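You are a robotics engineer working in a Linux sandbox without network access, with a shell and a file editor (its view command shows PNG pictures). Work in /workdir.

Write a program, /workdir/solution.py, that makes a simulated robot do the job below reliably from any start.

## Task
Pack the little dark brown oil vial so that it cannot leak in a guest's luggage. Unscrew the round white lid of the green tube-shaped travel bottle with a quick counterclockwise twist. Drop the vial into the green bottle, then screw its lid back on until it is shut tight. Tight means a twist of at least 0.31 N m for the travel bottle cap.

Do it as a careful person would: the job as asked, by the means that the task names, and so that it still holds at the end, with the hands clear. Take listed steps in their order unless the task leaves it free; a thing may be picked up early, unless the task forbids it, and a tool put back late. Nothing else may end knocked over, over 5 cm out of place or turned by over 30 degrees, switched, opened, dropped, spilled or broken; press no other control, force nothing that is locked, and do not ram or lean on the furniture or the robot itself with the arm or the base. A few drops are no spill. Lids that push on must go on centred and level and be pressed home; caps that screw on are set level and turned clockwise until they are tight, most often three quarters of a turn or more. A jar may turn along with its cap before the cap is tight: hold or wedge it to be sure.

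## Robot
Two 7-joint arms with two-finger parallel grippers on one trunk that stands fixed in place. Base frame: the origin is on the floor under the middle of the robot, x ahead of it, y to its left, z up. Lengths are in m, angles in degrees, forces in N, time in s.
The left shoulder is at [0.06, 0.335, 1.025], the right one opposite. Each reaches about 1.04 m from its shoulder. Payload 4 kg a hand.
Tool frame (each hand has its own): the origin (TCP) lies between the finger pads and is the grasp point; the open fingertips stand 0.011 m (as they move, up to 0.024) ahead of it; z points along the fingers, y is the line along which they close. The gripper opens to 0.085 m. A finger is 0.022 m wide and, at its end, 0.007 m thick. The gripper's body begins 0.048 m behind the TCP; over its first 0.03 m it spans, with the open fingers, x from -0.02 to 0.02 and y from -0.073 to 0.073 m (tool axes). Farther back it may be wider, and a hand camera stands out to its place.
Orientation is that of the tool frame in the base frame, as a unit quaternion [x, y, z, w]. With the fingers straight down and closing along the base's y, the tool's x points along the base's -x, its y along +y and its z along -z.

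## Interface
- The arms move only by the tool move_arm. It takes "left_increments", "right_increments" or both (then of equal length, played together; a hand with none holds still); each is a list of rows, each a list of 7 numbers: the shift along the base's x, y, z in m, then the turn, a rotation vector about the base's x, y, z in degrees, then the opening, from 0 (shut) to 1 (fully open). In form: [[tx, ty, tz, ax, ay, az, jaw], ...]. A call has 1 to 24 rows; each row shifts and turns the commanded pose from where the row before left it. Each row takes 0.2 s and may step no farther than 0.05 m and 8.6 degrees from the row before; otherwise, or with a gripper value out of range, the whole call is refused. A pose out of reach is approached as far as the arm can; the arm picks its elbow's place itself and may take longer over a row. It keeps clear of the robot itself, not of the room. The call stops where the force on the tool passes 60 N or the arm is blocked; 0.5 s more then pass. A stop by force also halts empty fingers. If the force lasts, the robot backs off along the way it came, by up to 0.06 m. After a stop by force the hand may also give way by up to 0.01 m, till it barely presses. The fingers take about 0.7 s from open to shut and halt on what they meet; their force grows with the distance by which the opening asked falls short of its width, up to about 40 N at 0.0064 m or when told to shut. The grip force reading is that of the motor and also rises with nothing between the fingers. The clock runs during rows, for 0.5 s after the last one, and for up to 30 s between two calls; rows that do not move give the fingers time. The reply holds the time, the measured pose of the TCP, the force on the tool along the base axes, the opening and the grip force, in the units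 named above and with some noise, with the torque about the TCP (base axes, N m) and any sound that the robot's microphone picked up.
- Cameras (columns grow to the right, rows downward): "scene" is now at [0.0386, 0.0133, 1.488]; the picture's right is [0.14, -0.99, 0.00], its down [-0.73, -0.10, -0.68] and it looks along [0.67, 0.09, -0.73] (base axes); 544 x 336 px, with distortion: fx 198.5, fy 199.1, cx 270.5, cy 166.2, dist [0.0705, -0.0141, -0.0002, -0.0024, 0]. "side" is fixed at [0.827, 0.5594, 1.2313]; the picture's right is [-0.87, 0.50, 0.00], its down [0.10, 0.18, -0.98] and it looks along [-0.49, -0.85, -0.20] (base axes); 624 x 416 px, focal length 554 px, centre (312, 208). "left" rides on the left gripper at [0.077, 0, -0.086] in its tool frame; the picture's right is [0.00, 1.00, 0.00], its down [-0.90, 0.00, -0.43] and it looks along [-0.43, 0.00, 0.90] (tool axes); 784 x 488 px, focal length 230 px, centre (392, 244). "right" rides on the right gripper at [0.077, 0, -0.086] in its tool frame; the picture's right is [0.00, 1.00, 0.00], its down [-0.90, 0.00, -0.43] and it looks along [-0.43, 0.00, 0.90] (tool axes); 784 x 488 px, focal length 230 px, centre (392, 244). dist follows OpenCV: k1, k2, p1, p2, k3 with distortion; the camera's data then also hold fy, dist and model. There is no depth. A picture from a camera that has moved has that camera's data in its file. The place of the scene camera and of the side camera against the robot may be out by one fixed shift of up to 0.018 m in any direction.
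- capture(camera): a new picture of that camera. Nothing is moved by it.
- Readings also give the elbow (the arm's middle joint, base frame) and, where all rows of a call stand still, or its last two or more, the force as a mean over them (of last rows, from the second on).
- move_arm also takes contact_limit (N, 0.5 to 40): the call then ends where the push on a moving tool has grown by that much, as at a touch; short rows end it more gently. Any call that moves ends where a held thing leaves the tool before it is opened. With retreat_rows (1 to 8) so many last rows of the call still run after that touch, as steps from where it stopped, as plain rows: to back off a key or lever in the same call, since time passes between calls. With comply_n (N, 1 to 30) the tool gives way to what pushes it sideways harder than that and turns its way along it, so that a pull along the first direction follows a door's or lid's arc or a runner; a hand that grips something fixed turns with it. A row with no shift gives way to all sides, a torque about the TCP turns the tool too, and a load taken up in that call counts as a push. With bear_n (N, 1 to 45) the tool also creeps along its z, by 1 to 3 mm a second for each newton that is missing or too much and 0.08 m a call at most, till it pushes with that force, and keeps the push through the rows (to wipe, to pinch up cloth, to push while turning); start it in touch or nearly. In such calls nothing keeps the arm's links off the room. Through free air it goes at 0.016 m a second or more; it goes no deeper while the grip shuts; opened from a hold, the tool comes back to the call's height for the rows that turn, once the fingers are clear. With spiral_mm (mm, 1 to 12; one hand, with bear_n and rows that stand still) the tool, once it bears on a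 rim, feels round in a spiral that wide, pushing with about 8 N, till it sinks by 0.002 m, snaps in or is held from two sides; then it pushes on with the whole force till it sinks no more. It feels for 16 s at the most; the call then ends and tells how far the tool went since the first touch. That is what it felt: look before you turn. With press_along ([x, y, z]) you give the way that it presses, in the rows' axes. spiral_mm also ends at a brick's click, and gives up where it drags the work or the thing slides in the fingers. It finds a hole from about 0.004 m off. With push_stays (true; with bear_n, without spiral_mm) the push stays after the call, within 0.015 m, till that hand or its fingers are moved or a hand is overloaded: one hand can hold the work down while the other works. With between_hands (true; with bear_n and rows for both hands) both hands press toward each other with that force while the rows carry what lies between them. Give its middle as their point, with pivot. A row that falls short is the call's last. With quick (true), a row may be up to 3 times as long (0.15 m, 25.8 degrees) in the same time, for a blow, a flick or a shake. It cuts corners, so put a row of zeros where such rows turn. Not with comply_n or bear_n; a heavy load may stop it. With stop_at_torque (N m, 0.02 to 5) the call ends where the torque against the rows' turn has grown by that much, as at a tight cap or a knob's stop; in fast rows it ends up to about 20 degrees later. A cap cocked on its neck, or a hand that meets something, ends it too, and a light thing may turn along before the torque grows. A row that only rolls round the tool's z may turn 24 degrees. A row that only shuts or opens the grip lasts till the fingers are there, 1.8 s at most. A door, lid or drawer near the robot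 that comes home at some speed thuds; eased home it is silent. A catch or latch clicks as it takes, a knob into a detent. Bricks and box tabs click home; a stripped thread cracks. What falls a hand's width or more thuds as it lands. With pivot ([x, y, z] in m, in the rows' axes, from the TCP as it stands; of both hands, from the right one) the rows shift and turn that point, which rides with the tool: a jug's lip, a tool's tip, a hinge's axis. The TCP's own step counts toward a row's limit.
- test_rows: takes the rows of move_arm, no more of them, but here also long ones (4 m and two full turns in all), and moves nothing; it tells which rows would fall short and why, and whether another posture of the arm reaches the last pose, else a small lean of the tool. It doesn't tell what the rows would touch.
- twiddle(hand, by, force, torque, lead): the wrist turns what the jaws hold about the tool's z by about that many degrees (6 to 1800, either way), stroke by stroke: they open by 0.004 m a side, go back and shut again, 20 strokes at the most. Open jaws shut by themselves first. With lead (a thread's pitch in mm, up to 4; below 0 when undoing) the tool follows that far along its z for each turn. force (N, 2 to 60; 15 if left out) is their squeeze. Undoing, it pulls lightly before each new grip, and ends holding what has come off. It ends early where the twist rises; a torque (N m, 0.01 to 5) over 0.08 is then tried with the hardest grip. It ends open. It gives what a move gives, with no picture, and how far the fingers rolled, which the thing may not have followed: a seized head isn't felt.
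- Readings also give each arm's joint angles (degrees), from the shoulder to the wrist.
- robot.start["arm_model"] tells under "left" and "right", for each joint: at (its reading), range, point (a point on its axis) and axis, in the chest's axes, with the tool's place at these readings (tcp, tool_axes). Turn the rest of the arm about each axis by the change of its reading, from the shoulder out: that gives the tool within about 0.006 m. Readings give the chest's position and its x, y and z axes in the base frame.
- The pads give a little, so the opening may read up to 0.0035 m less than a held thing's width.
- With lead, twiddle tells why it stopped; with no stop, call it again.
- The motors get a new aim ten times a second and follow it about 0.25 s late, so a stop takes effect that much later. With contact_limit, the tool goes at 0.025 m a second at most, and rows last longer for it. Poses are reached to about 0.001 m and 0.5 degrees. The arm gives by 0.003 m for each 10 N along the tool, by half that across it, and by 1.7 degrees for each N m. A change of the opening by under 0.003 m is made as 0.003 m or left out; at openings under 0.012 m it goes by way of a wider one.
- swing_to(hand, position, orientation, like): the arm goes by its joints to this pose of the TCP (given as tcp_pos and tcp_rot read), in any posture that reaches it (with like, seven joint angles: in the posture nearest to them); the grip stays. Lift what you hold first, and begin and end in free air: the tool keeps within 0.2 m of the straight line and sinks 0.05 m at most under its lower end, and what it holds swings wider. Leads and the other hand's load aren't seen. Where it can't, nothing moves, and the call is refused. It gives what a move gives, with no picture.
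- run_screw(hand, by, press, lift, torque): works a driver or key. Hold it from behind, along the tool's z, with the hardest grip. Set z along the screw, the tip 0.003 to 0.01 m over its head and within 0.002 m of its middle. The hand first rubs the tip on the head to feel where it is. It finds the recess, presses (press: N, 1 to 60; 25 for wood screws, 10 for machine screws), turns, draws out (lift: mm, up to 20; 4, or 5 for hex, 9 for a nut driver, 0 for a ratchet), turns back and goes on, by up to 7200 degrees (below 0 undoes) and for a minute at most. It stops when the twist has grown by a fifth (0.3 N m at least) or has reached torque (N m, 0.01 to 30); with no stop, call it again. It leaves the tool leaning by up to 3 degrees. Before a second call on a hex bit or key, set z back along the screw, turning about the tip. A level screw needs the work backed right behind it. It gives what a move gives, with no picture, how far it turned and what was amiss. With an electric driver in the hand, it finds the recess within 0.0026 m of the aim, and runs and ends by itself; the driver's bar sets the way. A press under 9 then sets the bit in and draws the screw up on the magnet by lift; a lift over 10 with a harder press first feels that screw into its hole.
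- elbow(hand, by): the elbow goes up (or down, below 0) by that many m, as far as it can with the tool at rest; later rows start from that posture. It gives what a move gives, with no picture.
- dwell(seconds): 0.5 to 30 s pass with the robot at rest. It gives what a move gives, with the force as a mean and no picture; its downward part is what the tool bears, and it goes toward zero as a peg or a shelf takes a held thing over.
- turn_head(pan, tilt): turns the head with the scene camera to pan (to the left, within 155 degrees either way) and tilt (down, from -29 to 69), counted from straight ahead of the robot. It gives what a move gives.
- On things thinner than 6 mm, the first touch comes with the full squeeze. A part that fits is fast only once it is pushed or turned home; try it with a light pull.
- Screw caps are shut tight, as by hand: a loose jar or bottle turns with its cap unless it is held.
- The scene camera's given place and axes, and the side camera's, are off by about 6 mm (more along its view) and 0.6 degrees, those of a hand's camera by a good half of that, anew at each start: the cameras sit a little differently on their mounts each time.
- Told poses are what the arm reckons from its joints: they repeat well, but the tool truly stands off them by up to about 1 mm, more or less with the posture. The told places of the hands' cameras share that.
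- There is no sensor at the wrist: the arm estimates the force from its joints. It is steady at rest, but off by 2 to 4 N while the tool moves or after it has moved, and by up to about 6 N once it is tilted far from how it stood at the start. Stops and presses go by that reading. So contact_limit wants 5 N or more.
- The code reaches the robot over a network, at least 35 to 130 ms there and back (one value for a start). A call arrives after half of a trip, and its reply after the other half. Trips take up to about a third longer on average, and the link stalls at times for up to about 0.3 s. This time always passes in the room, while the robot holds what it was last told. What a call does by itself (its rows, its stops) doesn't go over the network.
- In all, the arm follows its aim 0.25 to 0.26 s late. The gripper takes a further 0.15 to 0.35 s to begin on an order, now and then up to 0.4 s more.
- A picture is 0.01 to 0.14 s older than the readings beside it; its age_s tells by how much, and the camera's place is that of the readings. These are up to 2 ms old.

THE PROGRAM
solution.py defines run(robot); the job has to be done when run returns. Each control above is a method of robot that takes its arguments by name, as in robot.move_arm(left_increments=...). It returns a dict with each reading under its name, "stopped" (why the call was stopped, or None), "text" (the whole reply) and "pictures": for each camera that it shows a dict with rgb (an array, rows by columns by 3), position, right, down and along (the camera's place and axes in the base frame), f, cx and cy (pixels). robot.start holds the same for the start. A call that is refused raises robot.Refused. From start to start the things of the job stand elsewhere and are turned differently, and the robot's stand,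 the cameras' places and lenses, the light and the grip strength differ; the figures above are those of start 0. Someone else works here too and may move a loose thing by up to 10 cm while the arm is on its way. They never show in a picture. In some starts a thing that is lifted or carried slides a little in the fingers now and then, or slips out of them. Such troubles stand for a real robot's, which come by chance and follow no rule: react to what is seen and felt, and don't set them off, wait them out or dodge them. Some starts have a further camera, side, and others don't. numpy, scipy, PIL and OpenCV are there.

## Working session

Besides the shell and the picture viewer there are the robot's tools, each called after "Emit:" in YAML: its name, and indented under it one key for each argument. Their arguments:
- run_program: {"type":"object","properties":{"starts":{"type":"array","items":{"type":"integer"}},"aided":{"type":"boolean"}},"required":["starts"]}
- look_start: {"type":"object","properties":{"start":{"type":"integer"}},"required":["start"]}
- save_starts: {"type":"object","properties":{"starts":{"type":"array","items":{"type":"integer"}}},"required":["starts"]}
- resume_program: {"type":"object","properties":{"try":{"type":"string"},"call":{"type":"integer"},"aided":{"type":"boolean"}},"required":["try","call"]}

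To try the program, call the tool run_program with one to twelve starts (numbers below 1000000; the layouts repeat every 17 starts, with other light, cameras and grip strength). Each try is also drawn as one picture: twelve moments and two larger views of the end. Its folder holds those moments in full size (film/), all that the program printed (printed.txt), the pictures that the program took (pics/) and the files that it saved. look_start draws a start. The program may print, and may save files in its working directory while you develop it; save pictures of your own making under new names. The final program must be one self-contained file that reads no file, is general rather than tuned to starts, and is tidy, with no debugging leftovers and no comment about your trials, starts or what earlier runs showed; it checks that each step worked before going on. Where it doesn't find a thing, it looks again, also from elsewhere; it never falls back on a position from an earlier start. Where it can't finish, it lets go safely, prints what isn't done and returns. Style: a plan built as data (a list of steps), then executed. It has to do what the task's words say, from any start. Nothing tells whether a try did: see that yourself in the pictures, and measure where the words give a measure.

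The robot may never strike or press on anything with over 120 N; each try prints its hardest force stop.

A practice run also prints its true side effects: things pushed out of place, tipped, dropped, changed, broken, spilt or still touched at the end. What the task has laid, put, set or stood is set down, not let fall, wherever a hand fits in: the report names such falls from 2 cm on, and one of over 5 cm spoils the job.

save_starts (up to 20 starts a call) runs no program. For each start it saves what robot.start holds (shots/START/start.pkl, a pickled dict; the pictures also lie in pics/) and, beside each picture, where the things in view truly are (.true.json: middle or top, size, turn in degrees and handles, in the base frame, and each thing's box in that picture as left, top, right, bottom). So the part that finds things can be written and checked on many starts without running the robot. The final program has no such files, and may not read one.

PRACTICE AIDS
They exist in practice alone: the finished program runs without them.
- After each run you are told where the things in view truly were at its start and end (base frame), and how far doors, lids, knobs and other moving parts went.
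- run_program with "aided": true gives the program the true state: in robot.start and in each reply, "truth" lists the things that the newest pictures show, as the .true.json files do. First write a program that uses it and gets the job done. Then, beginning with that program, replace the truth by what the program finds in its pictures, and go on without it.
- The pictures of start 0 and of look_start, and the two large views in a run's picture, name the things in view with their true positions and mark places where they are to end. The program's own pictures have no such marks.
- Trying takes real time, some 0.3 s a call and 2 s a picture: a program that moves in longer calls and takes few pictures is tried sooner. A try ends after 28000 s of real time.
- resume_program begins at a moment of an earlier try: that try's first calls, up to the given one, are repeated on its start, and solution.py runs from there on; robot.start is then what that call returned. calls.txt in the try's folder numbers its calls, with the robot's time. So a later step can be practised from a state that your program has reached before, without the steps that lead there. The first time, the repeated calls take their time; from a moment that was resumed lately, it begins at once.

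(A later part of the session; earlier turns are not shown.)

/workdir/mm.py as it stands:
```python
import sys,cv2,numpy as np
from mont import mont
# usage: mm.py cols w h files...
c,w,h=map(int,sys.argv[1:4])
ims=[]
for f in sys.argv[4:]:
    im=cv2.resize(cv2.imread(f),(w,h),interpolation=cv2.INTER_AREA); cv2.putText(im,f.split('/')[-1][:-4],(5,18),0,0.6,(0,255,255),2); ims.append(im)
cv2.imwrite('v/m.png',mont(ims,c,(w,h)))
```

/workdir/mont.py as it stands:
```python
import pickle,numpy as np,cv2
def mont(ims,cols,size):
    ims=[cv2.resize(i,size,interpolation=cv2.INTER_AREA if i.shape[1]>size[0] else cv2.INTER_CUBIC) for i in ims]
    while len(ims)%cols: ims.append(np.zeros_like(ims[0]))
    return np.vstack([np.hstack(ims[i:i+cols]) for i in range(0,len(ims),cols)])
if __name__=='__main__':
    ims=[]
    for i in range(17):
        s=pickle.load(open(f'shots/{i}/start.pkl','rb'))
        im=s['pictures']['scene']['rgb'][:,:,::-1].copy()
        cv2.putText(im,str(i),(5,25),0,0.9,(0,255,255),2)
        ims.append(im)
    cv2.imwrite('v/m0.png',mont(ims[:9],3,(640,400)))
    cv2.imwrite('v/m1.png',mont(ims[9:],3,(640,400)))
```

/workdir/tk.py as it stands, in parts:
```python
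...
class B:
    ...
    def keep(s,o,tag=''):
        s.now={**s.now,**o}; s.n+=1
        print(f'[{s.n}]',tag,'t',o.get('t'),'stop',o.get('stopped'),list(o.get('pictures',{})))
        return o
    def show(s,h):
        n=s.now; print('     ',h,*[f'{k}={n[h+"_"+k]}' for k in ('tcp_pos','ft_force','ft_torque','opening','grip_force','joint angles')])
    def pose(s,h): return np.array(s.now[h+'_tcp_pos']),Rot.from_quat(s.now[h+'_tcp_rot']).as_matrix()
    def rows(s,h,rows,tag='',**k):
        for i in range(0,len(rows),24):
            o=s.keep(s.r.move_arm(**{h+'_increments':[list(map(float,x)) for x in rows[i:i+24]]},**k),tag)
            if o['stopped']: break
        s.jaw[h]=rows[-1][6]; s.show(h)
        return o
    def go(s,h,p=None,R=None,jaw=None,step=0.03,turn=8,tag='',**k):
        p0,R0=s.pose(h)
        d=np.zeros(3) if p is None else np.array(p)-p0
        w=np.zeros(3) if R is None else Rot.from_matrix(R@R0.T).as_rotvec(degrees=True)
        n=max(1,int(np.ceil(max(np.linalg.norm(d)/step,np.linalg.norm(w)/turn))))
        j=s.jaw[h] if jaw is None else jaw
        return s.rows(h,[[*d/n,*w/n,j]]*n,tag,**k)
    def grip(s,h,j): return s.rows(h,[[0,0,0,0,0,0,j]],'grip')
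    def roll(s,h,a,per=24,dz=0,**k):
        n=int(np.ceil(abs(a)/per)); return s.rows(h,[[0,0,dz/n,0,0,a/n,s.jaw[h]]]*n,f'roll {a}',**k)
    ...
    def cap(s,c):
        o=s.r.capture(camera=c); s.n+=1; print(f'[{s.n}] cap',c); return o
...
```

Emit:
resume_program:
  try: "002_start10"
  call: 5
  aided: true

```text
start 10: the program ran to its end; ended at 25 s after 14 calls; force stops 0; side effects: travel bottle is still touched; picture: runs/003_start10/film.png
truly, at the start (base frame, m): travel bottle middle [0.538, 0.119, 0.908], turned 35.0 degrees; lavender oil vial middle [0.538, -0.086, 0.891], turned 167.0 degrees; travel bottle cap middle [0.538, 0.119, 0.953], turned 35.0 degrees; alarm test key middle [0.645, 0.386, 0.896], slid to -0.0 (shut 0.0, open 0.003); travel bottle cap middle [0.76, -0.04, 0.953], turned 90.0 degrees; smoke alarm middle [0.66, 0.4, 0.877], turned -100.0 degrees; travel bottle cap middle [0.76, 0.03, 0.953], turned 90.0 degrees
truly, at the end (base frame, m): travel bottle middle [0.539, 0.119, 0.909], turned 35.0 degrees; lavender oil vial middle [0.538, -0.086, 0.891], turned 167.0 degrees; travel bottle cap middle [0.539, 0.119, 0.953], turned 35.0 degrees; travel bottle middle [0.76, 0.03, 0.908], turned 90.0 degrees; travel bottle cap middle [0.76, 0.03, 0.953], turned 90.0 degrees; travel bottle middle [0.76, -0.04, 0.908], turned 90.0 degrees; travel bottle cap middle [0.76, -0.04, 0.953], turned 90.0 degrees; spare cells drawer middle [0.697, 0.202, 0.684], slid to 0.0 (shut 0.0, open 0.304); alarm test key middle [0.645, 0.386, 0.896], slid to -0.0 (shut 0.0, open 0.003); smoke alarm middle [0.66, 0.4, 0.877], turned -100.0 degrees; light bulb middle [0.89, 0.21, 0.907], turned 90.0 degrees; light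 bulb middle [0.89, 0.27, 0.907], turned 90.0 degrees; bulb rack middle [0.89, 0.27, 0.872], turned -90.0 degrees; plain soap round middle [0.83, -0.15, 0.869], turned 90.0 degrees; light bulb middle [0.89, 0.33, 0.907], turned 90.0 degrees; tap parts drawer middle [0.697, 0.202, 0.512], slid to 0.0 (shut 0.0, open 0.304)
truly, parts that move: alarm test key slides from 0 (shut) to 3 (open) mm: -0 at the start, -0 to -0 on the way, -0 at the end; spare cells drawer slides from 0 (shut) to 304 (open) mm: 0 at the start, 0 to 0 on the way, 0 at the end; tap parts drawer slides from 0 (shut) to 304 (open) mm: 0 at the start, 0 to 0 on the way, 0 at the end
ng: 0.041
left_grip_force: 38.9
left_joint angles: [-24.6, 56.8, -20.4, 127.2, 70.5, -64.6, 7.7]
left_elbow: [0.376, 0.4812, 1.257]
right_tcp_pos: [0.5172, 0.0945, 1.1055]
right_tcp_rot: [0.797, 0.605, 0.003, -0.001]
right_ft_force: [0.2, -0.2, 1.4]
right_ft_torque: [0.08, 0.01, -0.02]
right_opening: 0.0851
right_grip_force: 0.0
right_joint angles: [42.8, 55.4, 0.9, 5.9, -0.9, 118.4, 31.7]
right_elbow: [0.3179, -0.099, 1.264]
right hand out of reach, approached as far as the arm can: row 15 (row 15: joint 6 at its end (1 is at the shoulder); short by 0.014 m and 6.0 degrees)
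right joints allow a turn about the tool's z of: [200.0, -140.0]
chest position: [0.0, 0.0001, 1.0248]
chest axes: [[1.0, 0.0, 0.0], [0.0, 1.0, 0.0], [0.0, 0.0, 1.0]]
head pan, tilt: [5.9, 43.0]
[3] cap right
[4] cap left
[5]  t 21.0 stop None []
      right tcp_pos=[0.538, 0.1195, 1.0193] ft_force=[1.5, -0.2, 1.9] ft_torque=[-0.01, 0.18, 0.06] opening=0.0851 grip_force=0.0 joint angles=[43.2, 55.7, 0.6, 21.9, -0.6, 102.1, 31.5]
[6] cap right
[7] cap left
[8]  t 24.0 stop None []
      right tcp_pos=[0.5385, 0.1183, 0.9658] ft_force=[0.6, -0.6, 0.1] ft_torque=[0.05, 0.19, 0.17] opening=0.06 grip_force=0.0 joint angles=[43.1, 54.0, 0.3, 35.4, -0.3, 90.4, 31.6]
t: 24.0
left_tcp_pos: [0.5384, 0.119, 0.905]
left_tcp_rot: [0.663, -0.383, 0.556, 0.322]
left_ft_force: [-0.5, -3.3, 0.2]
left_ft_torque: [0.03, -0.14, 0.11]
left_opening: 0.041
left_grip_force: 38.5
left_joint angles: [-24.6, 56.8, -20.4, 127.2, 70.5, -64.5, 7.7]
left_elbow: [0.376, 0.4812, 1.257]
right_tcp_pos: [0.5385, 0.1183, 0.9658]
right_tcp_rot: [0.796, 0.605, 0.001, -0.001]
right_ft_force: [0.6, -0.6, 0.1]
right_ft_torque: [0.05, 0.19, 0.17]
right_opening: 0.06
right_grip_force: 0.0
right_joint angles: [43.1, 54.0, 0.3, 35.4, -0.3, 90.4, 31.6]
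right_elbow: [0.3121, -0.1011, 1.272]
right joints allow a turn about the tool's z of: [220.0, -150.0]
chest position: [0.0, 0.0001, 1.0248]
chest axes: [[1.0, 0.0, 0.0], [0.0, 1.0, 0.0], [0.0, 0.0, 1.0]]
head pan, tilt: [5.9, 43.0]
[9] cap right
[10] cap left
[11] cap side
[12] cap scene
right hand would fall short: row 12, 13, 14, 15, 16, 17, 18 (row 12: joint 7 at its end (1 is at the shoulder); short by 0.0 m and 12.0 degrees; another posture of the arm reaches the last pose)
right hand would fall short: row 9, 10, 11, 12, 13, 14, 15, 16, 17, 18 (row 9: joint 7 at its end (1 is at the shoulder); short by 0.001 m and 15.0 degrees; another posture of the arm reaches the last pose)
```

```bash
cd /workdir; cat > top.py <<'E'
import pickle,numpy as np,cv2,json
from mont import mont
def project(pic,P):
    d=np.asarray(P)-pic['position']; z=d@pic['along']; x=d@pic['right']/z; y=d@pic['down']/z
    if 'dist' in pic:
        k1,k2,p1,p2,k3=pic['dist']; r2=x*x+y*y; g=1+r2*(k1+r2*(k2+r2*k3))
        x,y=x*g+2*p1*x*y+p2*(r2+2*x*x),y*g+p1*(r2+2*y*y)+2*p2*x*y
    return np.stack([pic['cx']+pic['f']*x,pic['cy']+pic.get('fy',pic['f'])*y],-1)
if __name__=='__main__':
  ims=[]
  for i in range(17):
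    s=pickle.load(open(f'shots/{i}/start.pkl','rb')); p=s['pictures']['scene']
    X,Y=np.meshgrid(np.arange(1.1,0.4,-0.0025),np.arange(0.55,-0.55,-0.0025),indexing='ij')
    uv=project(p,np.stack([X,Y,0*X+0.86],-1)).astype(np.float32)
    im=cv2.remap(p['rgb'][:,:,::-1].copy(),uv[...,0],uv[...,1],cv2.INTER_CUBIC)
    for x in (0.5,0.6,0.7,0.8,0.9): r=int((1.1-x)/0.0025); cv2.line(im,(0,r),(20,r),(0,0,255),1); cv2.line(im,(215,r),(225,r),(0,0,255),1)
    cv2.circle(im,(int((0.55+0.335)/0.0025),int((1.1-0.06)/0.0025)),int(0.63/0.0025),(255,0,0),1)
    cv2.putText(im,str(i),(5,25),0,0.9,(0,255,255),2); ims.append(im)
  cv2.imwrite('v/t.png',mont(ims,4,(440,280)))
E
python3 top.py; python3 mm.py 2 784 488 runs/003_start10/pics/*{007_right,010_right,011_left,012_side}.png; ls runs/003_start10/pics
```

```text
010_right.json
010_right.png
011_left.json
011_left.png
014_right.json
014_right.png
015_left.json
015_left.png
017_right.json
017_right.png
018_left.json
018_left.png
019_side.json
019_side.png
020_scene.json
020_scene.png[ WARN:0@0.006] global loadsave.cpp:275 findDecoder imread_('runs/003_start10/pics/*007_right.png'): can't open/read file: check file path/integrity
Traceback (most recent call last):
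  File "/workdir/mm.py", line 7, in <module>
    im=cv2.resize(cv2.imread(f),(w,h),interpolation=cv2.INTER_AREA); cv2.putText(im,f.split('/')[-1][:-4],(5,18),0,0.6,(0,255,255),2); ims.append(im)
cv2.error: OpenCV(4.12.0) /io/opencv/modules/imgproc/src/resize.cpp:4208: error: (-215:Assertion failed) !ssize.empty() in function 'resize'
```

View /workdir/v/t.png

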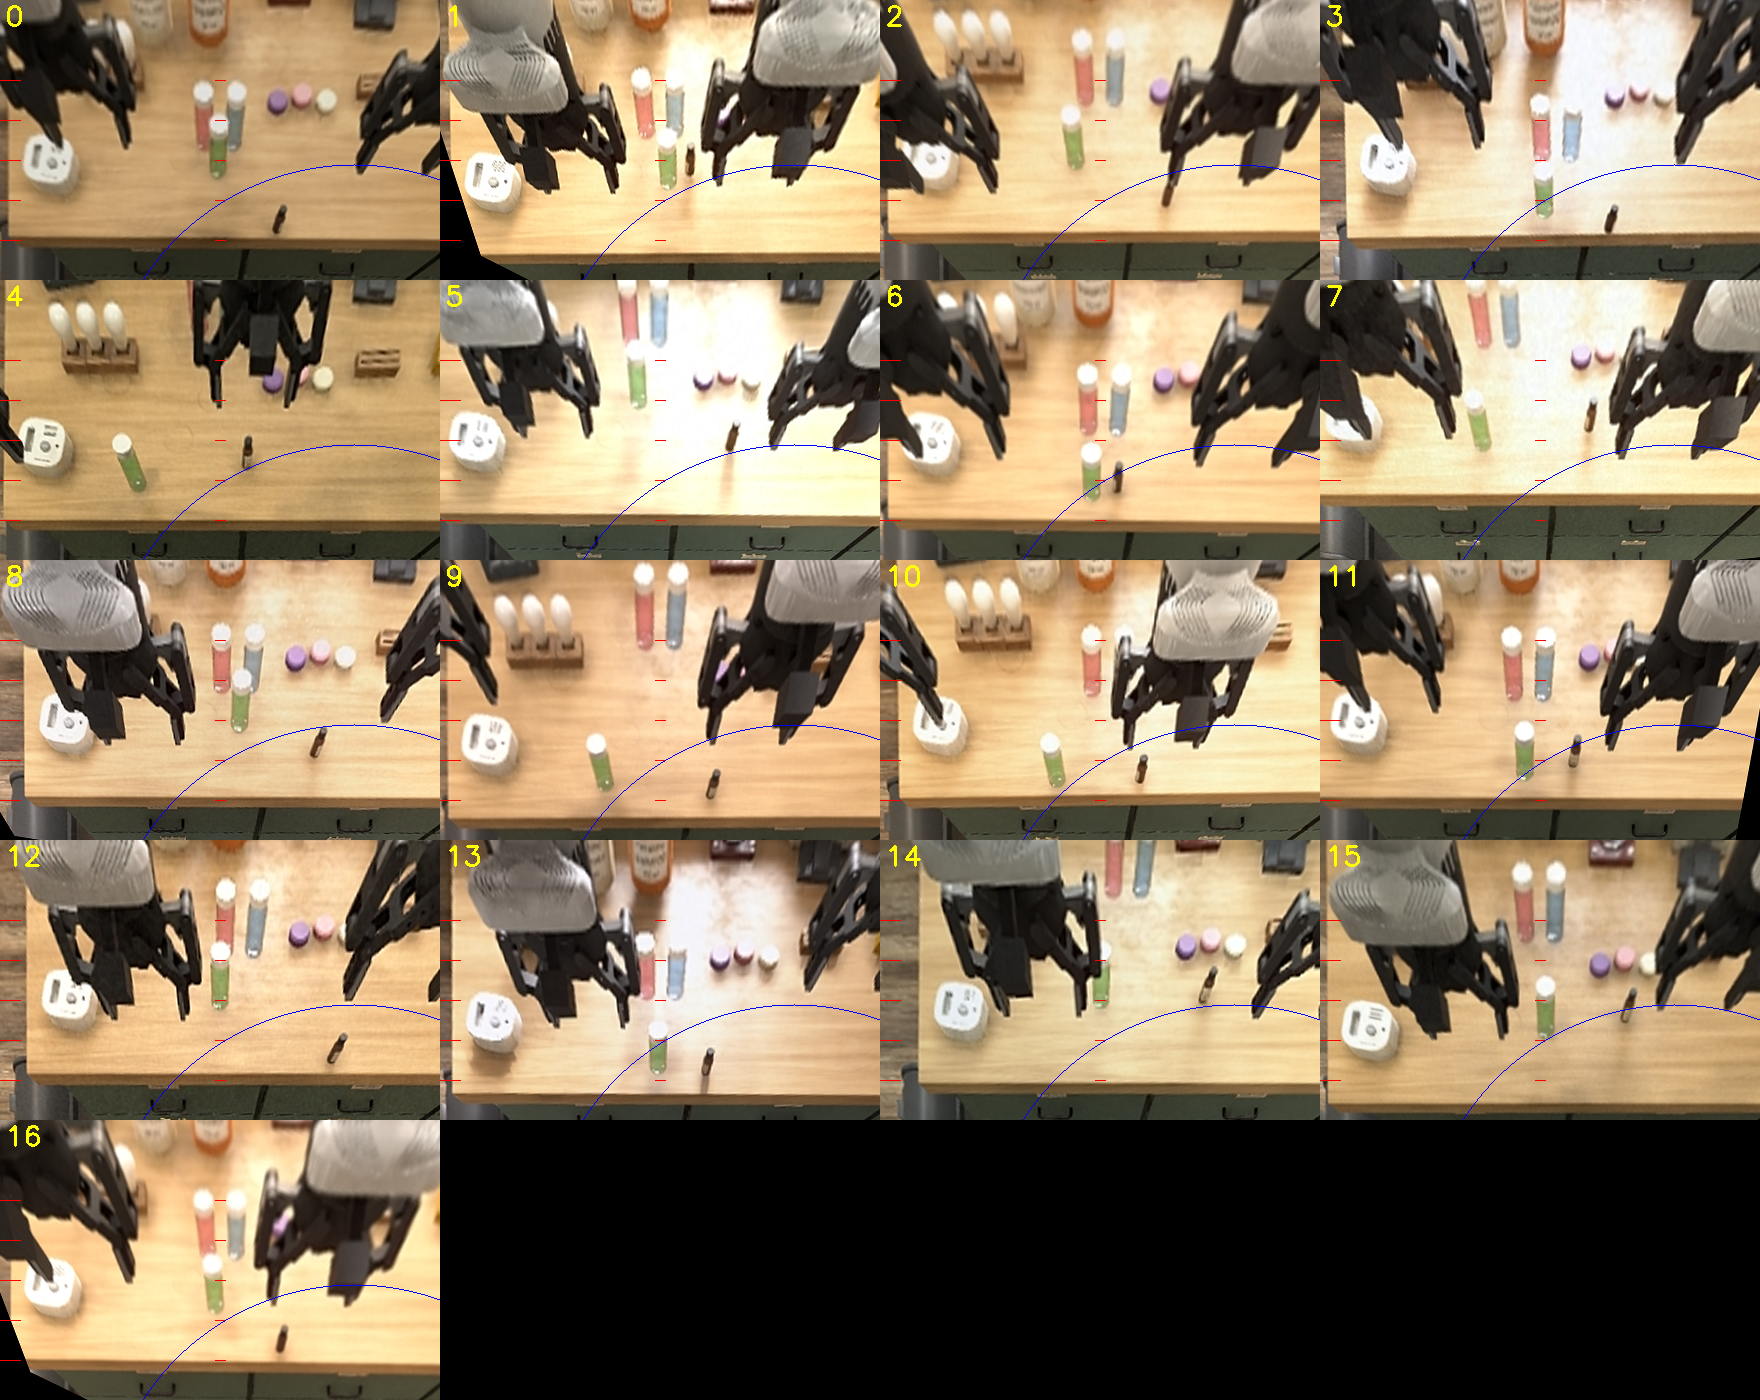

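```bash
cd /workdir; python3 mm.py 2 784 488 runs/003_start10/pics/{014_right,017_right,018_left,019_side}.png
```

```text
(no output)
```

View /workdir/v/m.png

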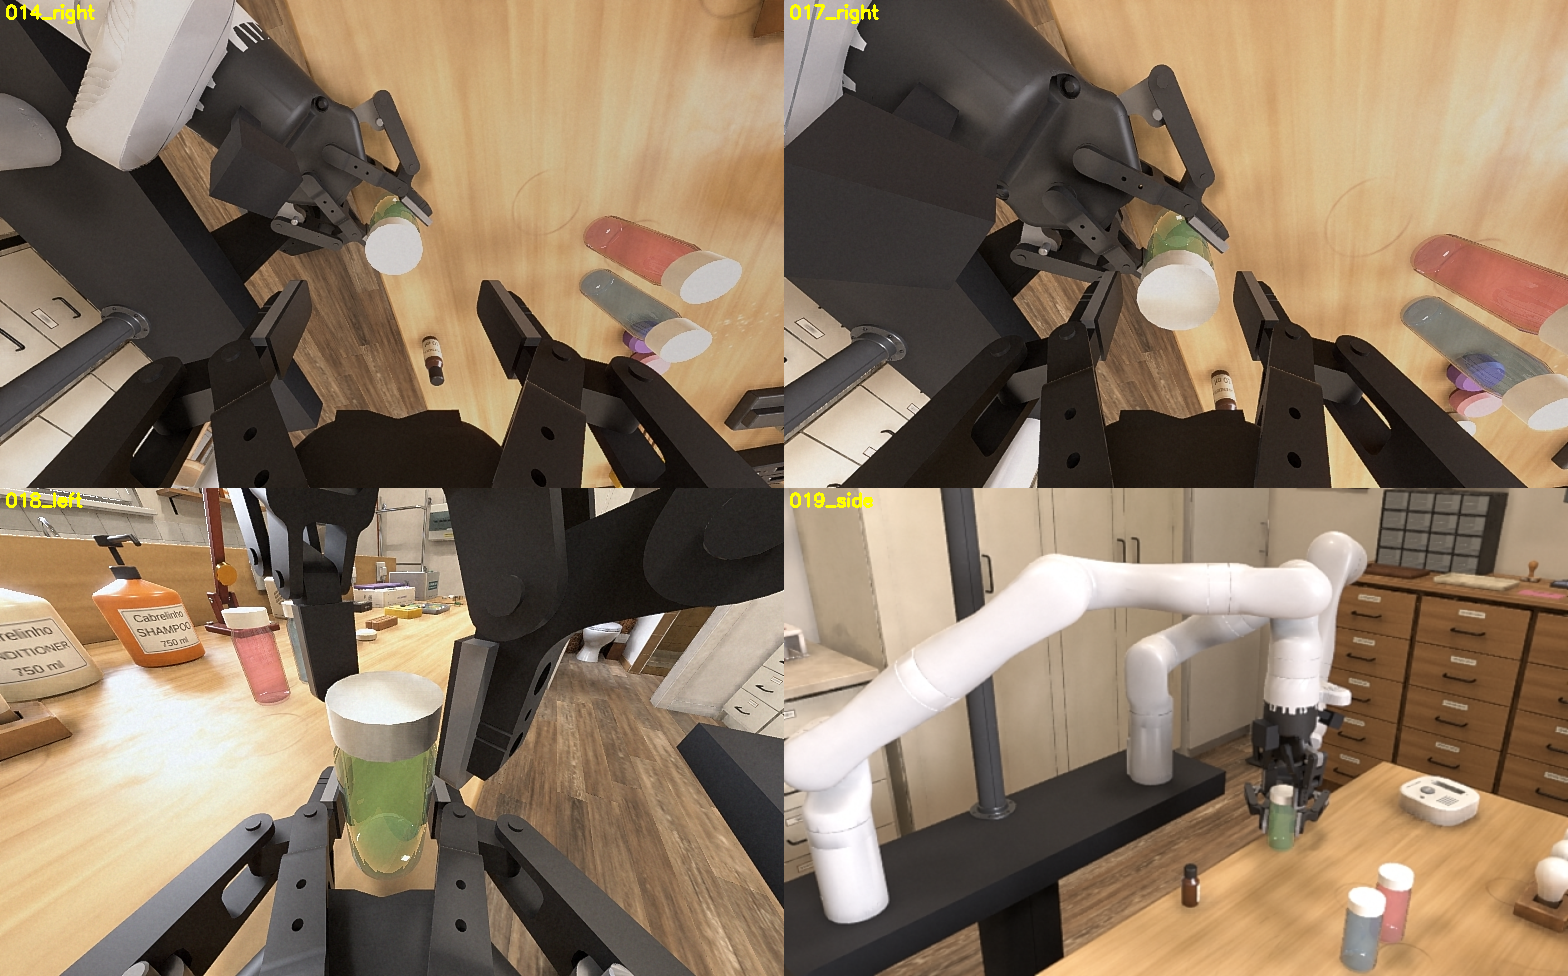

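```bash
cd /workdir; cat > e1.py <<'E'
def tr(b,cam='left'):
    o=b.cap(cam)
    for t in o['truth']:
        if ('bottle' in t['name'] or 'vial' in t['name']) and t['centre'][0]<0.7: print('      T',t['name'],t['centre'],t['yaw'],t['tilt'],t['foot_top_z'])
def run(robot):
    b=B(robot); b.jaw['left']=0; b.jaw['right']=0.7
    b.keep(robot.dwell(seconds=0.5))
    c=np.array([0.5387,0.119])
    b.go('right',[c[0],c[1],0.970],jaw=0.6)
    o=b.roll('right',-140,contact_limit=10); print(o['text'][-400:])
    b.go('right',[c[0],c[1],0.970])
    b.grip('right',0); b.show('left'); tr(b)
    for i in range(4):
        o=b.roll('right',85); b.show('left'); tr(b)
    print(o['text'][-400:])
    for i in range(3):
        b.rows('right',[[0,0,0.002,0,0,0,0]]+[[0]*7]*2);b.show('left'); tr(b)
E
cat tk.py e1.py > solution.py; cat runs/003_start10/calls.txt
```

```text
1 9.7 s swing_to
2 11.1 s move_arm
3 11.1 s capture
4 12.7 s move_arm
5 14.5 s move_arm
6 15.6 s dwell
7 19.5 s move_arm
8 19.5 s capture
9 19.6 s capture
10 21.0 s move_arm
11 21.1 s capture
12 21.2 s capture
13 24.0 s move_arm
14 24.0 s capture
15 24.1 s capture
16 24.2 s capture
17 24.3 s capture
18 24.4 s test_rows
19 24.5 s test_rows
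```

Emit:
resume_program:
  try: "003_start10"
  call: 13
  aided: true

```text
start 10: the program ran to its end; ended at 45 s after 20 calls; force stops 0; side effects: travel bottle is still touched; travel bottle/cap is still touched; picture: runs/004_start10/film.png
truly, at the start (base frame, m): travel bottle middle [0.538, 0.119, 0.908], turned 35.0 degrees; lavender oil vial middle [0.538, -0.086, 0.891], turned 167.0 degrees; travel bottle cap middle [0.538, 0.119, 0.953], turned 35.0 degrees; alarm test key middle [0.645, 0.386, 0.896], slid to -0.0 (shut 0.0, open 0.003); travel bottle cap middle [0.76, -0.04, 0.953], turned 90.0 degrees; smoke alarm middle [0.66, 0.4, 0.877], turned -100.0 degrees; travel bottle cap middle [0.76, 0.03, 0.953], turned 90.0 degrees
truly, at the end (base frame, m): travel bottle middle [0.537, 0.12, 0.909], turned 41.0 degrees; lavender oil vial middle [0.538, -0.086, 0.891], turned 167.0 degrees; travel bottle cap middle [0.537, 0.119, 0.956], turned -20.0 degrees; travel bottle middle [0.76, 0.03, 0.908], turned 90.0 degrees; travel bottle cap middle [0.76, 0.03, 0.953], turned 90.0 degrees; travel bottle middle [0.76, -0.04, 0.908], turned 90.0 degrees; travel bottle cap middle [0.76, -0.04, 0.953], turned 90.0 degrees; spare cells drawer middle [0.697, 0.202, 0.684], slid to 0.0 (shut 0.0, open 0.304); alarm test key middle [0.645, 0.386, 0.896], slid to -0.0 (shut 0.0, open 0.003); smoke alarm middle [0.66, 0.4, 0.877], turned -100.0 degrees; light bulb middle [0.89, 0.21, 0.907], turned 90.0 degrees; light bulb middle [0.89, 0.27, 0.907], turned 90.0 degrees; bulb rack middle [0.89, 0.27, 0.872], turned -90.0 degrees; plain soap round middle [0.83, -0.15, 0.869], turned 90.0 degrees; light bulb middle [0.89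, 0.33, 0.907], turned 90.0 degrees; tap parts drawer middle [0.697, 0.202, 0.512], slid to 0.0 (shut 0.0, open 0.304)
truly, parts that move: alarm test key slides from 0 (shut) to 3 (open) mm: -0 at the start, -0 to -0 on the way, -0 at the end; spare cells drawer slides from 0 (shut) to 304 (open) mm: 0 at the start, 0 to 0 on the way, 0 at the end; tap parts drawer slides from 0 (shut) to 304 (open) mm: 0 at the start, 0 to 0 on the way, 0 at the end
9]
[14] cap left
      T travel bottle [0.538, 0.12, 0.909] 42.0 0 [0.86, 0.957]
      T lavender oil vial [0.538, -0.086, 0.891] 167.0 0 [0.86, 0.922]
      T travel bottle cap [0.537, 0.12, 0.956] -19.0 0 [0.949, 0.963]
 175.8]
right_elbow: [0.4108, -0.1409, 1.1609]
right hand out of reach, approached as far as the arm can: row 3 (row 3: joint 7 at its end (1 is at the shoulder); short by 0.001 m and 14.0 degrees)
right joints allow a turn about the tool's z of: [350.0, 0.0]
chest position: [-0.0001, 0.0001, 1.0248]
chest axes: [[1.0, 0.0, 0.0001], [0.0, 1.0, 0.0], [-0.0001, 0.0, 1.0]]
head pan, tilt: [5.9, 43.0]
[15]  t 42.0 stop None []
      right tcp_pos=[0.5372, 0.1198, 0.9738] ft_force=[3.0, 2.8, 3.4] ft_torque=[0.12, 0.13, -0.01] opening=0.0399 grip_force=38.4 joint angles=[30.4, 72.5, -104.4, 32.0, 92.5, 112.4, 175.6]
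      left tcp_pos=[0.5382, 0.1186, 0.905] ft_force=[-1.9, -5.9, 1.2] ft_torque=[0.32, -0.09, 0.39] opening=0.0403 grip_force=39.2 joint angles=[-24.5, 56.7, -20.4, 127.3, 70.3, -64.5, 7.9]
[16] cap left
      T travel bottle [0.538, 0.12, 0.909] 42.0 0 [0.86, 0.957]
      T lavender oil vial [0.538, -0.086, 0.891] 167.0 0 [0.86, 0.922]
      T travel bottle cap [0.537, 0.12, 0.956] -19.0 0 [0.949, 0.963]
[17]  t 43.2 stop None []
      right tcp_pos=[0.5372, 0.1196, 0.9739] ft_force=[2.9, 2.7, 0.8] ft_torque=[0.13, 0.09, 0.01] opening=0.0399 grip_force=38.4 joint angles=[30.4, 72.4, -104.3, 31.9, 92.5, 112.4, 175.7]
      left tcp_pos=[0.5381, 0.1184, 0.905] ft_force=[-2.1, -6.0, 1.3] ft_torque=[0.33, -0.07, 0.39] opening=0.0403 grip_force=38.8 joint angles=[-24.5, 56.6, -20.4, 127.3, 70.3, -64.4, 7.9]
[18] cap left
      T travel bottle [0.538, 0.12, 0.909] 42.0 0 [0.86, 0.957]
      T lavender oil vial [0.538, -0.086, 0.891] 167.0 0 [0.86, 0.922]
      T travel bottle cap [0.537, 0.12, 0.956] -19.0 0 [0.949, 0.963]
[19]  t 44.5 stop None []
      right tcp_pos=[0.5371, 0.119, 0.9742] ft_force=[2.5, 3.7, -2.2] ft_torque=[0.03, 0.21, -0.04] opening=0.0399 grip_force=38.3 joint angles=[30.1, 72.4, -104.4, 32.5, 92.3, 112.3, 175.0]
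      left tcp_pos=[0.5378, 0.1179, 0.905] ft_force=[-2.0, -6.9, 1.4] ft_torque=[0.38, 0.11, 0.37] opening=0.0403 grip_force=39.2 joint angles=[-24.4, 56.6, -20.4, 127.3, 70.2, -64.4, 7.9]
[20] cap left
      T travel bottle [0.537, 0.12, 0.909] 41.0 0 [0.86, 0.957]
      T lavender oil vial [0.538, -0.086, 0.891] 167.0 0 [0.86, 0.922]
      T travel bottle cap [0.537, 0.119, 0.956] -20.0 0 [0.949, 0.963]
```

```bash
cd /workdir; cat runs/004_start10/printed.txt | cut -c1-220
```

```text
[1]  t 25.0 stop None []
[2]  t 26.3 stop None []
      right tcp_pos=[0.539, 0.1189, 0.9694] ft_force=[0.8, -0.4, -1.2] ft_torque=[-0.01, 0.14, 0.04] opening=0.0513 grip_force=0.1 joint angles=[43.1, 54.2, 0.3, 34.4, -0.3, 91.2, 31.6]
[3] roll -140 t 29.3 stop None []
      right tcp_pos=[0.5391, 0.1189, 0.9697] ft_force=[0.3, 0.8, 1.1] ft_torque=[-0.19, 0.07, -0.03] opening=0.0513 grip_force=0.1 joint angles=[51.3, 55.8, 31.6, 34.0, -25.4, 94.4, -99.9]
rce: [0.3, 0.8, 1.1]
right_ft_torque: [-0.19, 0.07, -0.03]
right_opening: 0.0513
right_grip_force: 0.1
right_joint angles: [51.3, 55.8, 31.6, 34.0, -25.4, 94.4, -99.9]
right_elbow: [0.2829, -0.0609, 1.2588]
right joints allow a turn about the tool's z of: [80.0, -290.0]
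chest position: [0.0, 0.0001, 1.0248]
chest axes: [[1.0, 0.0, 0.0], [0.0, 1.0, 0.0], [0.0, 0.0, 1.0]]
head pan, tilt: [5.9, 43.0]
[4]  t 30.1 stop None []
      right tcp_pos=[0.539, 0.1189, 0.9697] ft_force=[0.2, 1.1, 1.1] ft_torque=[-0.14, 0.02, 0.06] opening=0.0513 grip_force=0.0 joint angles=[51.3, 55.7, 31.5, 34.0, -25.4, 94.4, -99.8]
[5] grip t 31.8 stop None []
      right tcp_pos=[0.5387, 0.1193, 0.9708] ft_force=[0.9, 0.5, 3.2] ft_torque=[-0.01, 0.05, 0.06] opening=0.0399 grip_force=38.1 joint angles=[51.4, 55.5, 31.5, 34.3, -25.3, 94.2, -99.8]
      left tcp_pos=[0.5383, 0.1188, 0.9049] ft_force=[-0.7, -3.9, 0.7] ft_torque=[0.12, -0.14, 0.09] opening=0.041 grip_force=39.3 joint angles=[-24.6, 56.7, -20.4, 127.2, 70.4, -64.5, 7.7]
[6] cap left
      T travel bottle [0.539, 0.119, 0.909] 35.0 0 [0.86, 0.957]
      T lavender oil vial [0.538, -0.086, 0.891] 167.0 0 [0.86, 0.922]
      T travel bottle cap [0.538, 0.119, 0.953] 35.0 0 [0.946, 0.96]
[7] roll 85 t 33.6 stop None []
      right tcp_pos=[0.5378, 0.1202, 0.972] ft_force=[-0.1, 3.1, 4.7] ft_torque=[-0.1, 0.09, 0.01] opening=0.0399 grip_force=38.7 joint angles=[35.5, 56.9, -31.8, 33.3, 26.6, 93.6, -32.7]
      left tcp_pos=[0.5385, 0.1183, 0.905] ft_force=[0.0, -7.0, 0.9] ft_torque=[0.15, -0.04, 0.38] opening=0.0403 grip_force=38.9 joint angles=[-24.4, 56.6, -20.4, 127.3, 70.2, -64.4, 7.8]
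[8] cap left
      T travel bottle [0.538, 0.12, 0.909] 42.0 0 [0.86, 0.957]
      T lavender oil vial [0.538, -0.086, 0.891] 167.0 0 [0.86, 0.922]
      T travel bottle cap [0.538, 0.12, 0.954] 121.0 0 [0.947, 0.961]
[9] roll 85 t 35.8 stop None []
      right tcp_pos=[0.5376, 0.1205, 0.9727] ft_force=[2.0, 4.8, 2.8] ft_torque=[-0.23, 0.07, -0.02] opening=0.0399 grip_force=38.4 joint angles=[32.8, 58.5, -44.0, 33.7, 36.5, 94.8, 49.2]
      left tcp_pos=[0.5385, 0.1187, 0.905] ft_force=[-0.2, -6.4, 2.4] ft_torque=[0.44, 0.25, 0.17] opening=0.0403 grip_force=39.2 joint angles=[-24.5, 56.6, -20.4, 127.3, 70.2, -64.4, 7.8]
[10] cap left
      T travel bottle [0.538, 0.12, 0.909] 42.0 0 [0.86, 0.957]
      T lavender oil vial [0.538, -0.086, 0.891] 167.0 0 [0.86, 0.922]
      T travel bottle cap [0.538, 0.12, 0.955] -154.0 0 [0.948, 0.962]
[11] roll 85 t 37.9 stop None []
      right tcp_pos=[0.5377, 0.1207, 0.9736] ft_force=[0.5, 1.9, 3.7] ft_torque=[0.23, 0.21, 0.04] opening=0.0399 grip_force=38.5 joint angles=[31.4, 61.3, -56.1, 31.9, 47.1, 98.4, 131.6]
      left tcp_pos=[0.5385, 0.1188, 0.9049] ft_force=[-0.2, -5.1, 0.7] ft_torque=[0.04, 0.3, 0.45] opening=0.0403 grip_force=38.1 joint angles=[-24.5, 56.7, -20.4, 127.2, 70.3, -64.4, 7.7]
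[12] cap left
      T travel bottle [0.538, 0.121, 0.909] 42.0 0 [0.86, 0.957]
      T lavender oil vial [0.538, -0.086, 0.891] 167.0 0 [0.86, 0.922]
      T travel bottle cap [0.538, 0.121, 0.956] -70.0 0 [0.949, 0.963]
[13] roll 85 t 40.7 stop None []
      right tcp_pos=[0.5374, 0.1199, 0.9738] ft_force=[2.7, 2.3, 5.3] ft_torque=[0.09, 0.17, 0.02] opening=0.0399 grip_force=38.6 joint angles=[30.2, 72.0, -102.3, 31.8, 90.4, 111.6, 175.8]
      left tcp_pos=[0.5383, 0.1187, 0.905] ft_force=[-1.6, -5.6, 1.2] ft_torque=[0.29, -0.06, 0.36] opening=0.0403 grip_force=39.3 joint angles=[-24.5, 56.7, -20.4, 127.2, 70.3, -64.5, 7.9]
[14] cap left
      T travel bottle [0.538, 0.12, 0.909] 42.0 0 [0.86, 0.957]
      T lavender oil vial [0.538, -0.086, 0.891] 167.0 0 [0.86, 0.922]
      T travel bottle cap [0.537, 0.12, 0.956] -19.0 0 [0.949, 0.963]
 175.8]
right_elbow: [0.4108, -0.1409, 1.1609]
right hand out of reach, approached as far as the arm can: row 3 (row 3: joint 7 at its end (1 is at the shoulder); short by 0.001 m and 14.0 degrees)
right joints allow a turn about the tool's z of: [350.0, 0.0]
chest position: [-0.0001, 0.0001, 1.0248]
chest axes: [[1.0, 0.0, 0.0001], [0.0, 1.0, 0.0], [-0.0001, 0.0, 1.0]]
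head pan, tilt: [5.9, 43.0]
[15]  t 42.0 stop None []
      right tcp_pos=[0.5372, 0.1198, 0.9738] ft_force=[3.0, 2.8, 3.4] ft_torque=[0.12, 0.13, -0.01] opening=0.0399 grip_force=38.4 joint angles=[30.4, 72.5, -104.4, 32.0, 92.5, 112.4, 175.6]
      left tcp_pos=[0.5382, 0.1186, 0.905] ft_force=[-1.9, -5.9, 1.2] ft_torque=[0.32, -0.09, 0.39] opening=0.0403 grip_force=39.2 joint angles=[-24.5, 56.7, -20.4, 127.3, 70.3, -64.5, 7.9]
[16] cap left
      T travel bottle [0.538, 0.12, 0.909] 42.0 0 [0.86, 0.957]
      T lavender oil vial [0.538, -0.086, 0.891] 167.0 0 [0.86, 0.922]
      T travel bottle cap [0.537, 0.12, 0.956] -19.0 0 [0.949, 0.963]
[17]  t 43.2 stop None []
      right tcp_pos=[0.5372, 0.1196, 0.9739] ft_force=[2.9, 2.7, 0.8] ft_torque=[0.13, 0.09, 0.01] opening=0.0399 grip_force=38.4 joint angles=[30.4, 72.4, -104.3, 31.9, 92.5, 112.4, 175.7]
      left tcp_pos=[0.5381, 0.1184, 0.905] ft_force=[-2.1, -6.0, 1.3] ft_torque=[0.33, -0.07, 0.39] opening=0.0403 grip_force=38.8 joint angles=[-24.5, 56.6, -20.4, 127.3, 70.3, -64.4, 7.9]
[18] cap left
      T travel bottle [0.538, 0.12, 0.909] 42.0 0 [0.86, 0.957]
      T lavender oil vial [0.538, -0.086, 0.891] 167.0 0 [0.86, 0.922]
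      T travel bottle cap [0.537, 0.12, 0.956] -19.0 0 [0.949, 0.963]
[19]  t 44.5 stop None []
      right tcp_pos=[0.5371, 0.119, 0.9742] ft_force=[2.5, 3.7, -2.2] ft_torque=[0.03, 0.21, -0.04] opening=0.0399 grip_force=38.3 joint angles=[30.1, 72.4, -104.4, 32.5, 92.3, 112.3, 175.0]
      left tcp_pos=[0.5378, 0.1179, 0.905] ft_force=[-2.0, -6.9, 1.4] ft_torque=[0.38, 0.11, 0.37] opening=0.0403 grip_force=39.2 joint angles=[-24.4, 56.6, -20.4, 127.3, 70.2, -64.4, 7.9]
[20] cap left
      T travel bottle [0.537, 0.12, 0.909] 41.0 0 [0.86, 0.957]
      T lavender oil vial [0.538, -0.086, 0.891] 167.0 0 [0.86, 0.922]
      T travel bottle cap [0.537, 0.119, 0.956] -20.0 0 [0.949, 0.963]
```

```bash
cd /workdir; cat runs/004_start10/calls.txt | tail -22 | tr '\n' ';'
cat > tk2.py <<'E'
import builtins
_f=open('log.txt','w')
def print(*a,**k): builtins.print(*a,file=_f,flush=True)
def tr(b,cam='left'):
    o=b.r.capture(camera=cam)
    print('      T',*[(t['name'][-6:],t['centre'],t['yaw'],t['tilt']) for t in o['truth'] if ('bottle' in t['name'] or 'vial' in t['name']) and t['centre'][0]<0.7])
E
cat > e1.py <<'E'
def run(robot):
    b=B(robot); b.jaw['left']=0; b.jaw['right']=0
    b.keep(robot.dwell(seconds=0.5))
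    b.grip('right',0.6)
    b.roll('right',-300)
    b.keep(robot.elbow(hand='right',by=0.2)); b.show('right')
    b.grip('right',0); tr(b)
    for i in range(8):
        b.rows('right',[[0,0,0.002,0,0,15,0]]*2+[[0]*7]*2); tr(b)
        if b.pose('right')[0][2]>0.99: break
    b.go('right',b.pose('right')[0]+[0,0,0.03]); tr(b); tr(b,'right')
E
cat tk.py tk2.py e1.py > solution.py
```

```text
12 21.2 s capture;13 24.0 s move_arm;14 25.0 s dwell;15 26.3 s move_arm;16 29.3 s move_arm;17 30.1 s move_arm;18 31.8 s move_arm;19 31.8 s capture;20 33.6 s move_arm;21 33.7 s capture;22 35.8 s move_arm;23 35.9 s capture;24 37.9 s move_arm;25 38.0 s capture;26 40.7 s move_arm;27 40.8 s capture;28 42.0 s move_arm;29 42.0 s capture;30 43.2 s move_arm;31 43.3 s capture;32 44.5 s move_arm;33 44.6 s capture;
```

Emit:
resume_program:
  try: "004_start10"
  call: 26
  aided: true

```text
start 10: the program crashed; ended at 52 s after 7 calls; force stops 0; side effects: travel bottle is still touched; travel bottle/cap is still touched; picture: runs/005_start10/film.png
truly, at the start (base frame, m): travel bottle middle [0.538, 0.119, 0.908], turned 35.0 degrees; lavender oil vial middle [0.538, -0.086, 0.891], turned 167.0 degrees; travel bottle cap middle [0.538, 0.119, 0.953], turned 35.0 degrees; alarm test key middle [0.645, 0.386, 0.896], slid to -0.0 (shut 0.0, open 0.003); travel bottle cap middle [0.76, -0.04, 0.953], turned 90.0 degrees; smoke alarm middle [0.66, 0.4, 0.877], turned -100.0 degrees; travel bottle cap middle [0.76, 0.03, 0.953], turned 90.0 degrees
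truly, at the end (base frame, m): travel bottle middle [0.538, 0.121, 0.909], turned 42.0 degrees; lavender oil vial middle [0.538, -0.086, 0.891], turned 167.0 degrees; travel bottle cap middle [0.537, 0.121, 0.956], turned -19.0 degrees; travel bottle middle [0.76, 0.03, 0.908], turned 90.0 degrees; travel bottle cap middle [0.76, 0.03, 0.953], turned 90.0 degrees; travel bottle middle [0.76, -0.04, 0.908], turned 90.0 degrees; travel bottle cap middle [0.76, -0.04, 0.953], turned 90.0 degrees; spare cells drawer middle [0.697, 0.202, 0.684], slid to 0.0 (shut 0.0, open 0.304); alarm test key middle [0.645, 0.386, 0.896], slid to -0.0 (shut 0.0, open 0.003); smoke alarm middle [0.66, 0.4, 0.877], turned -100.0 degrees; light bulb middle [0.89, 0.21, 0.907], turned 90.0 degrees; light bulb middle [0.89, 0.27, 0.907], turned 90.0 degrees; bulb rack middle [0.89, 0.27, 0.872], turned -90.0 degrees; plain soap round middle [0.83, -0.15, 0.869], turned 90.0 degrees; light bulb middle [0.89, 0.33, 0.907], turned 90.0 degrees; tap parts drawer middle [0.697, 0.202, 0.512], slid to 0.0 (shut 0.0, open 0.304)
truly, parts that move: alarm test key slides from 0 (shut) to 3 (open) mm: -0 at the start, -0 to -0 on the way, -0 at the end; spare cells drawer slides from 0 (shut) to 304 (open) mm: 0 at the start, 0 to 0 on the way, 0 at the end; tap parts drawer slides from 0 (shut) to 304 (open) mm: 0 at the start, 0 to 0 on the way, 0 at the end
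Traceback (most recent call last):
  File "solution.py", line 57, in run
    b.rows('right',[[0,0,0.002,0,0,15,0]]*2+[[0]*7]*2); tr(b)
    ~~~~~~^^^^^^^^^^^^^^^^^^^^^^^^^^^^^^^^^^^^^^^^^^^^
  File "solution.py", line 22, in rows
    o=s.keep(s.r.move_arm(**{h+'_increments':[list(map(float,x)) for x in rows[i:i+24]]},**k),tag)
             ~~~~~~~~~~~~^^^^^^^^^^^^^^^^^^^^^^^^^^^^^^^^^^^^^^^^^^^^^^^^^^^^^^^^^^^^^^^^^^^^
Refused: row 1 steps farther than a row can; nothing moved
```

```bash
cd /workdir; cat runs/005_start10/log.txt | cut -c1-220; ls runs/005_start10/ runs/005_start10/pics | tail -8
```

```text
[1]  t 41.8 stop None []
[2] grip t 43.8 stop None []
      right tcp_pos=[0.5375, 0.1205, 0.9738] ft_force=[1.6, -0.8, -1.2] ft_torque=[0.0, 0.12, 0.06] opening=0.0513 grip_force=0.0 joint angles=[30.3, 71.9, -102.1, 31.6, 90.3, 111.6, 175.8]
[3] roll -300 t 49.3 stop None []
      right tcp_pos=[0.5379, 0.1184, 0.97] ft_force=[0.3, -1.0, 0.2] ft_torque=[0.08, 0.02, 0.04] opening=0.0513 grip_force=0.0 joint angles=[53.1, 56.0, 38.0, 35.0, -30.5, 94.9, -93.2]
[4]  t 50.4 stop None []
      right tcp_pos=[0.5383, 0.1184, 0.9692] ft_force=[0.2, -0.9, -0.4] ft_torque=[0.22, 0.09, 0.07] opening=0.0513 grip_force=0.0 joint angles=[51.3, 55.4, 30.6, 34.7, -24.5, 93.8, -95.0]
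[5] grip t 51.6 stop None []
      right tcp_pos=[0.5384, 0.1187, 0.97] ft_force=[0.8, -0.2, -0.9] ft_torque=[0.03, 0.05, 0.03] opening=0.0407 grip_force=38.9 joint angles=[51.4, 55.2, 30.7, 34.9, -24.5, 93.6, -95.0]
      T ('bottle', [0.538, 0.121, 0.909], 42.0, 0) ('l vial', [0.538, -0.086, 0.891], 167.0, 0) ('le cap', [0.537, 0.121, 0.956], -19.0, 0)
log.txt
pics
printed.txt
solution.py

runs/005_start10/pics:
043_left.json
043_left.png
```

```bash
cd /workdir; cat runs/005_start10/calls.txt | tail -3 | tr '\n' ';'
cat > e1.py <<'E'
def run(robot):
    b=B(robot); b.jaw['left']=0; b.jaw['right']=0
    b.keep(robot.dwell(seconds=0.5))
    for i in range(9):
        b.rows('right',[[0,0,0.0006,0,0,7.5,0]]*4+[[0]*7]*2); tr(b)
        if b.pose('right')[0][2]>0.99: break
    b.go('right',b.pose('right')[0]+[0,0,0.03]); tr(b); tr(b,'right')
E
cat tk.py tk2.py e1.py > solution.py
```

```text
30 50.4 s elbow;31 51.6 s move_arm;32 51.7 s capture;
```

Emit:
resume_program:
  try: "005_start10"
  call: 31
  aided: true

```text
start 10: the program ran to its end; ended at 71 s after 22 calls; force stops 0; side effects: travel bottle is still touched; travel bottle/cap is still touched; picture: runs/006_start10/film.png
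truly, at the start (base frame, m): travel bottle middle [0.538, 0.119, 0.908], turned 35.0 degrees; lavender oil vial middle [0.538, -0.086, 0.891], turned 167.0 degrees; travel bottle cap middle [0.538, 0.119, 0.953], turned 35.0 degrees; alarm test key middle [0.645, 0.386, 0.896], slid to -0.0 (shut 0.0, open 0.003); travel bottle cap middle [0.76, -0.04, 0.953], turned 90.0 degrees; smoke alarm middle [0.66, 0.4, 0.877], turned -100.0 degrees; travel bottle cap middle [0.76, 0.03, 0.953], turned 90.0 degrees
truly, at the end (base frame, m): travel bottle middle [0.538, 0.121, 0.909], turned 42.0 degrees; lavender oil vial middle [0.538, -0.086, 0.891], turned 167.0 degrees; travel bottle cap middle [0.54, 0.119, 1.008], turned -109.0 degrees; travel bottle middle [0.76, 0.03, 0.908], turned 90.0 degrees; travel bottle cap middle [0.76, 0.03, 0.953], turned 90.0 degrees; travel bottle middle [0.76, -0.04, 0.908], turned 90.0 degrees; travel bottle cap middle [0.76, -0.04, 0.953], turned 90.0 degrees; spare cells drawer middle [0.697, 0.202, 0.684], slid to 0.0 (shut 0.0, open 0.304); alarm test key middle [0.645, 0.386, 0.896], slid to -0.0 (shut 0.0, open 0.003); smoke alarm middle [0.66, 0.4, 0.877], turned -100.0 degrees; light bulb middle [0.89, 0.21, 0.907], turned 90.0 degrees; light bulb middle [0.89, 0.27, 0.907], turned 90.0 degrees; bulb rack middle [0.89, 0.27, 0.872], turned -90.0 degrees; plain soap round middle [0.83, -0.15, 0.869], turned 90.0 degrees; light bulb middle [0.89, 0.33, 0.907], turned 90.0 degrees; tap parts drawer middle [0.697, 0.202, 0.512], slid to 0.0 (shut 0.0, open 0.304)
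truly, parts that move: alarm test key slides from 0 (shut) to 3 (open) mm: -0 at the start, -0 to -0 on the way, -0 at the end; spare cells drawer slides from 0 (shut) to 304 (open) mm: 0 at the start, 0 to 0 on the way, 0 at the end; tap parts drawer slides from 0 (shut) to 304 (open) mm: 0 at the start, 0 to 0 on the way, 0 at the end
```

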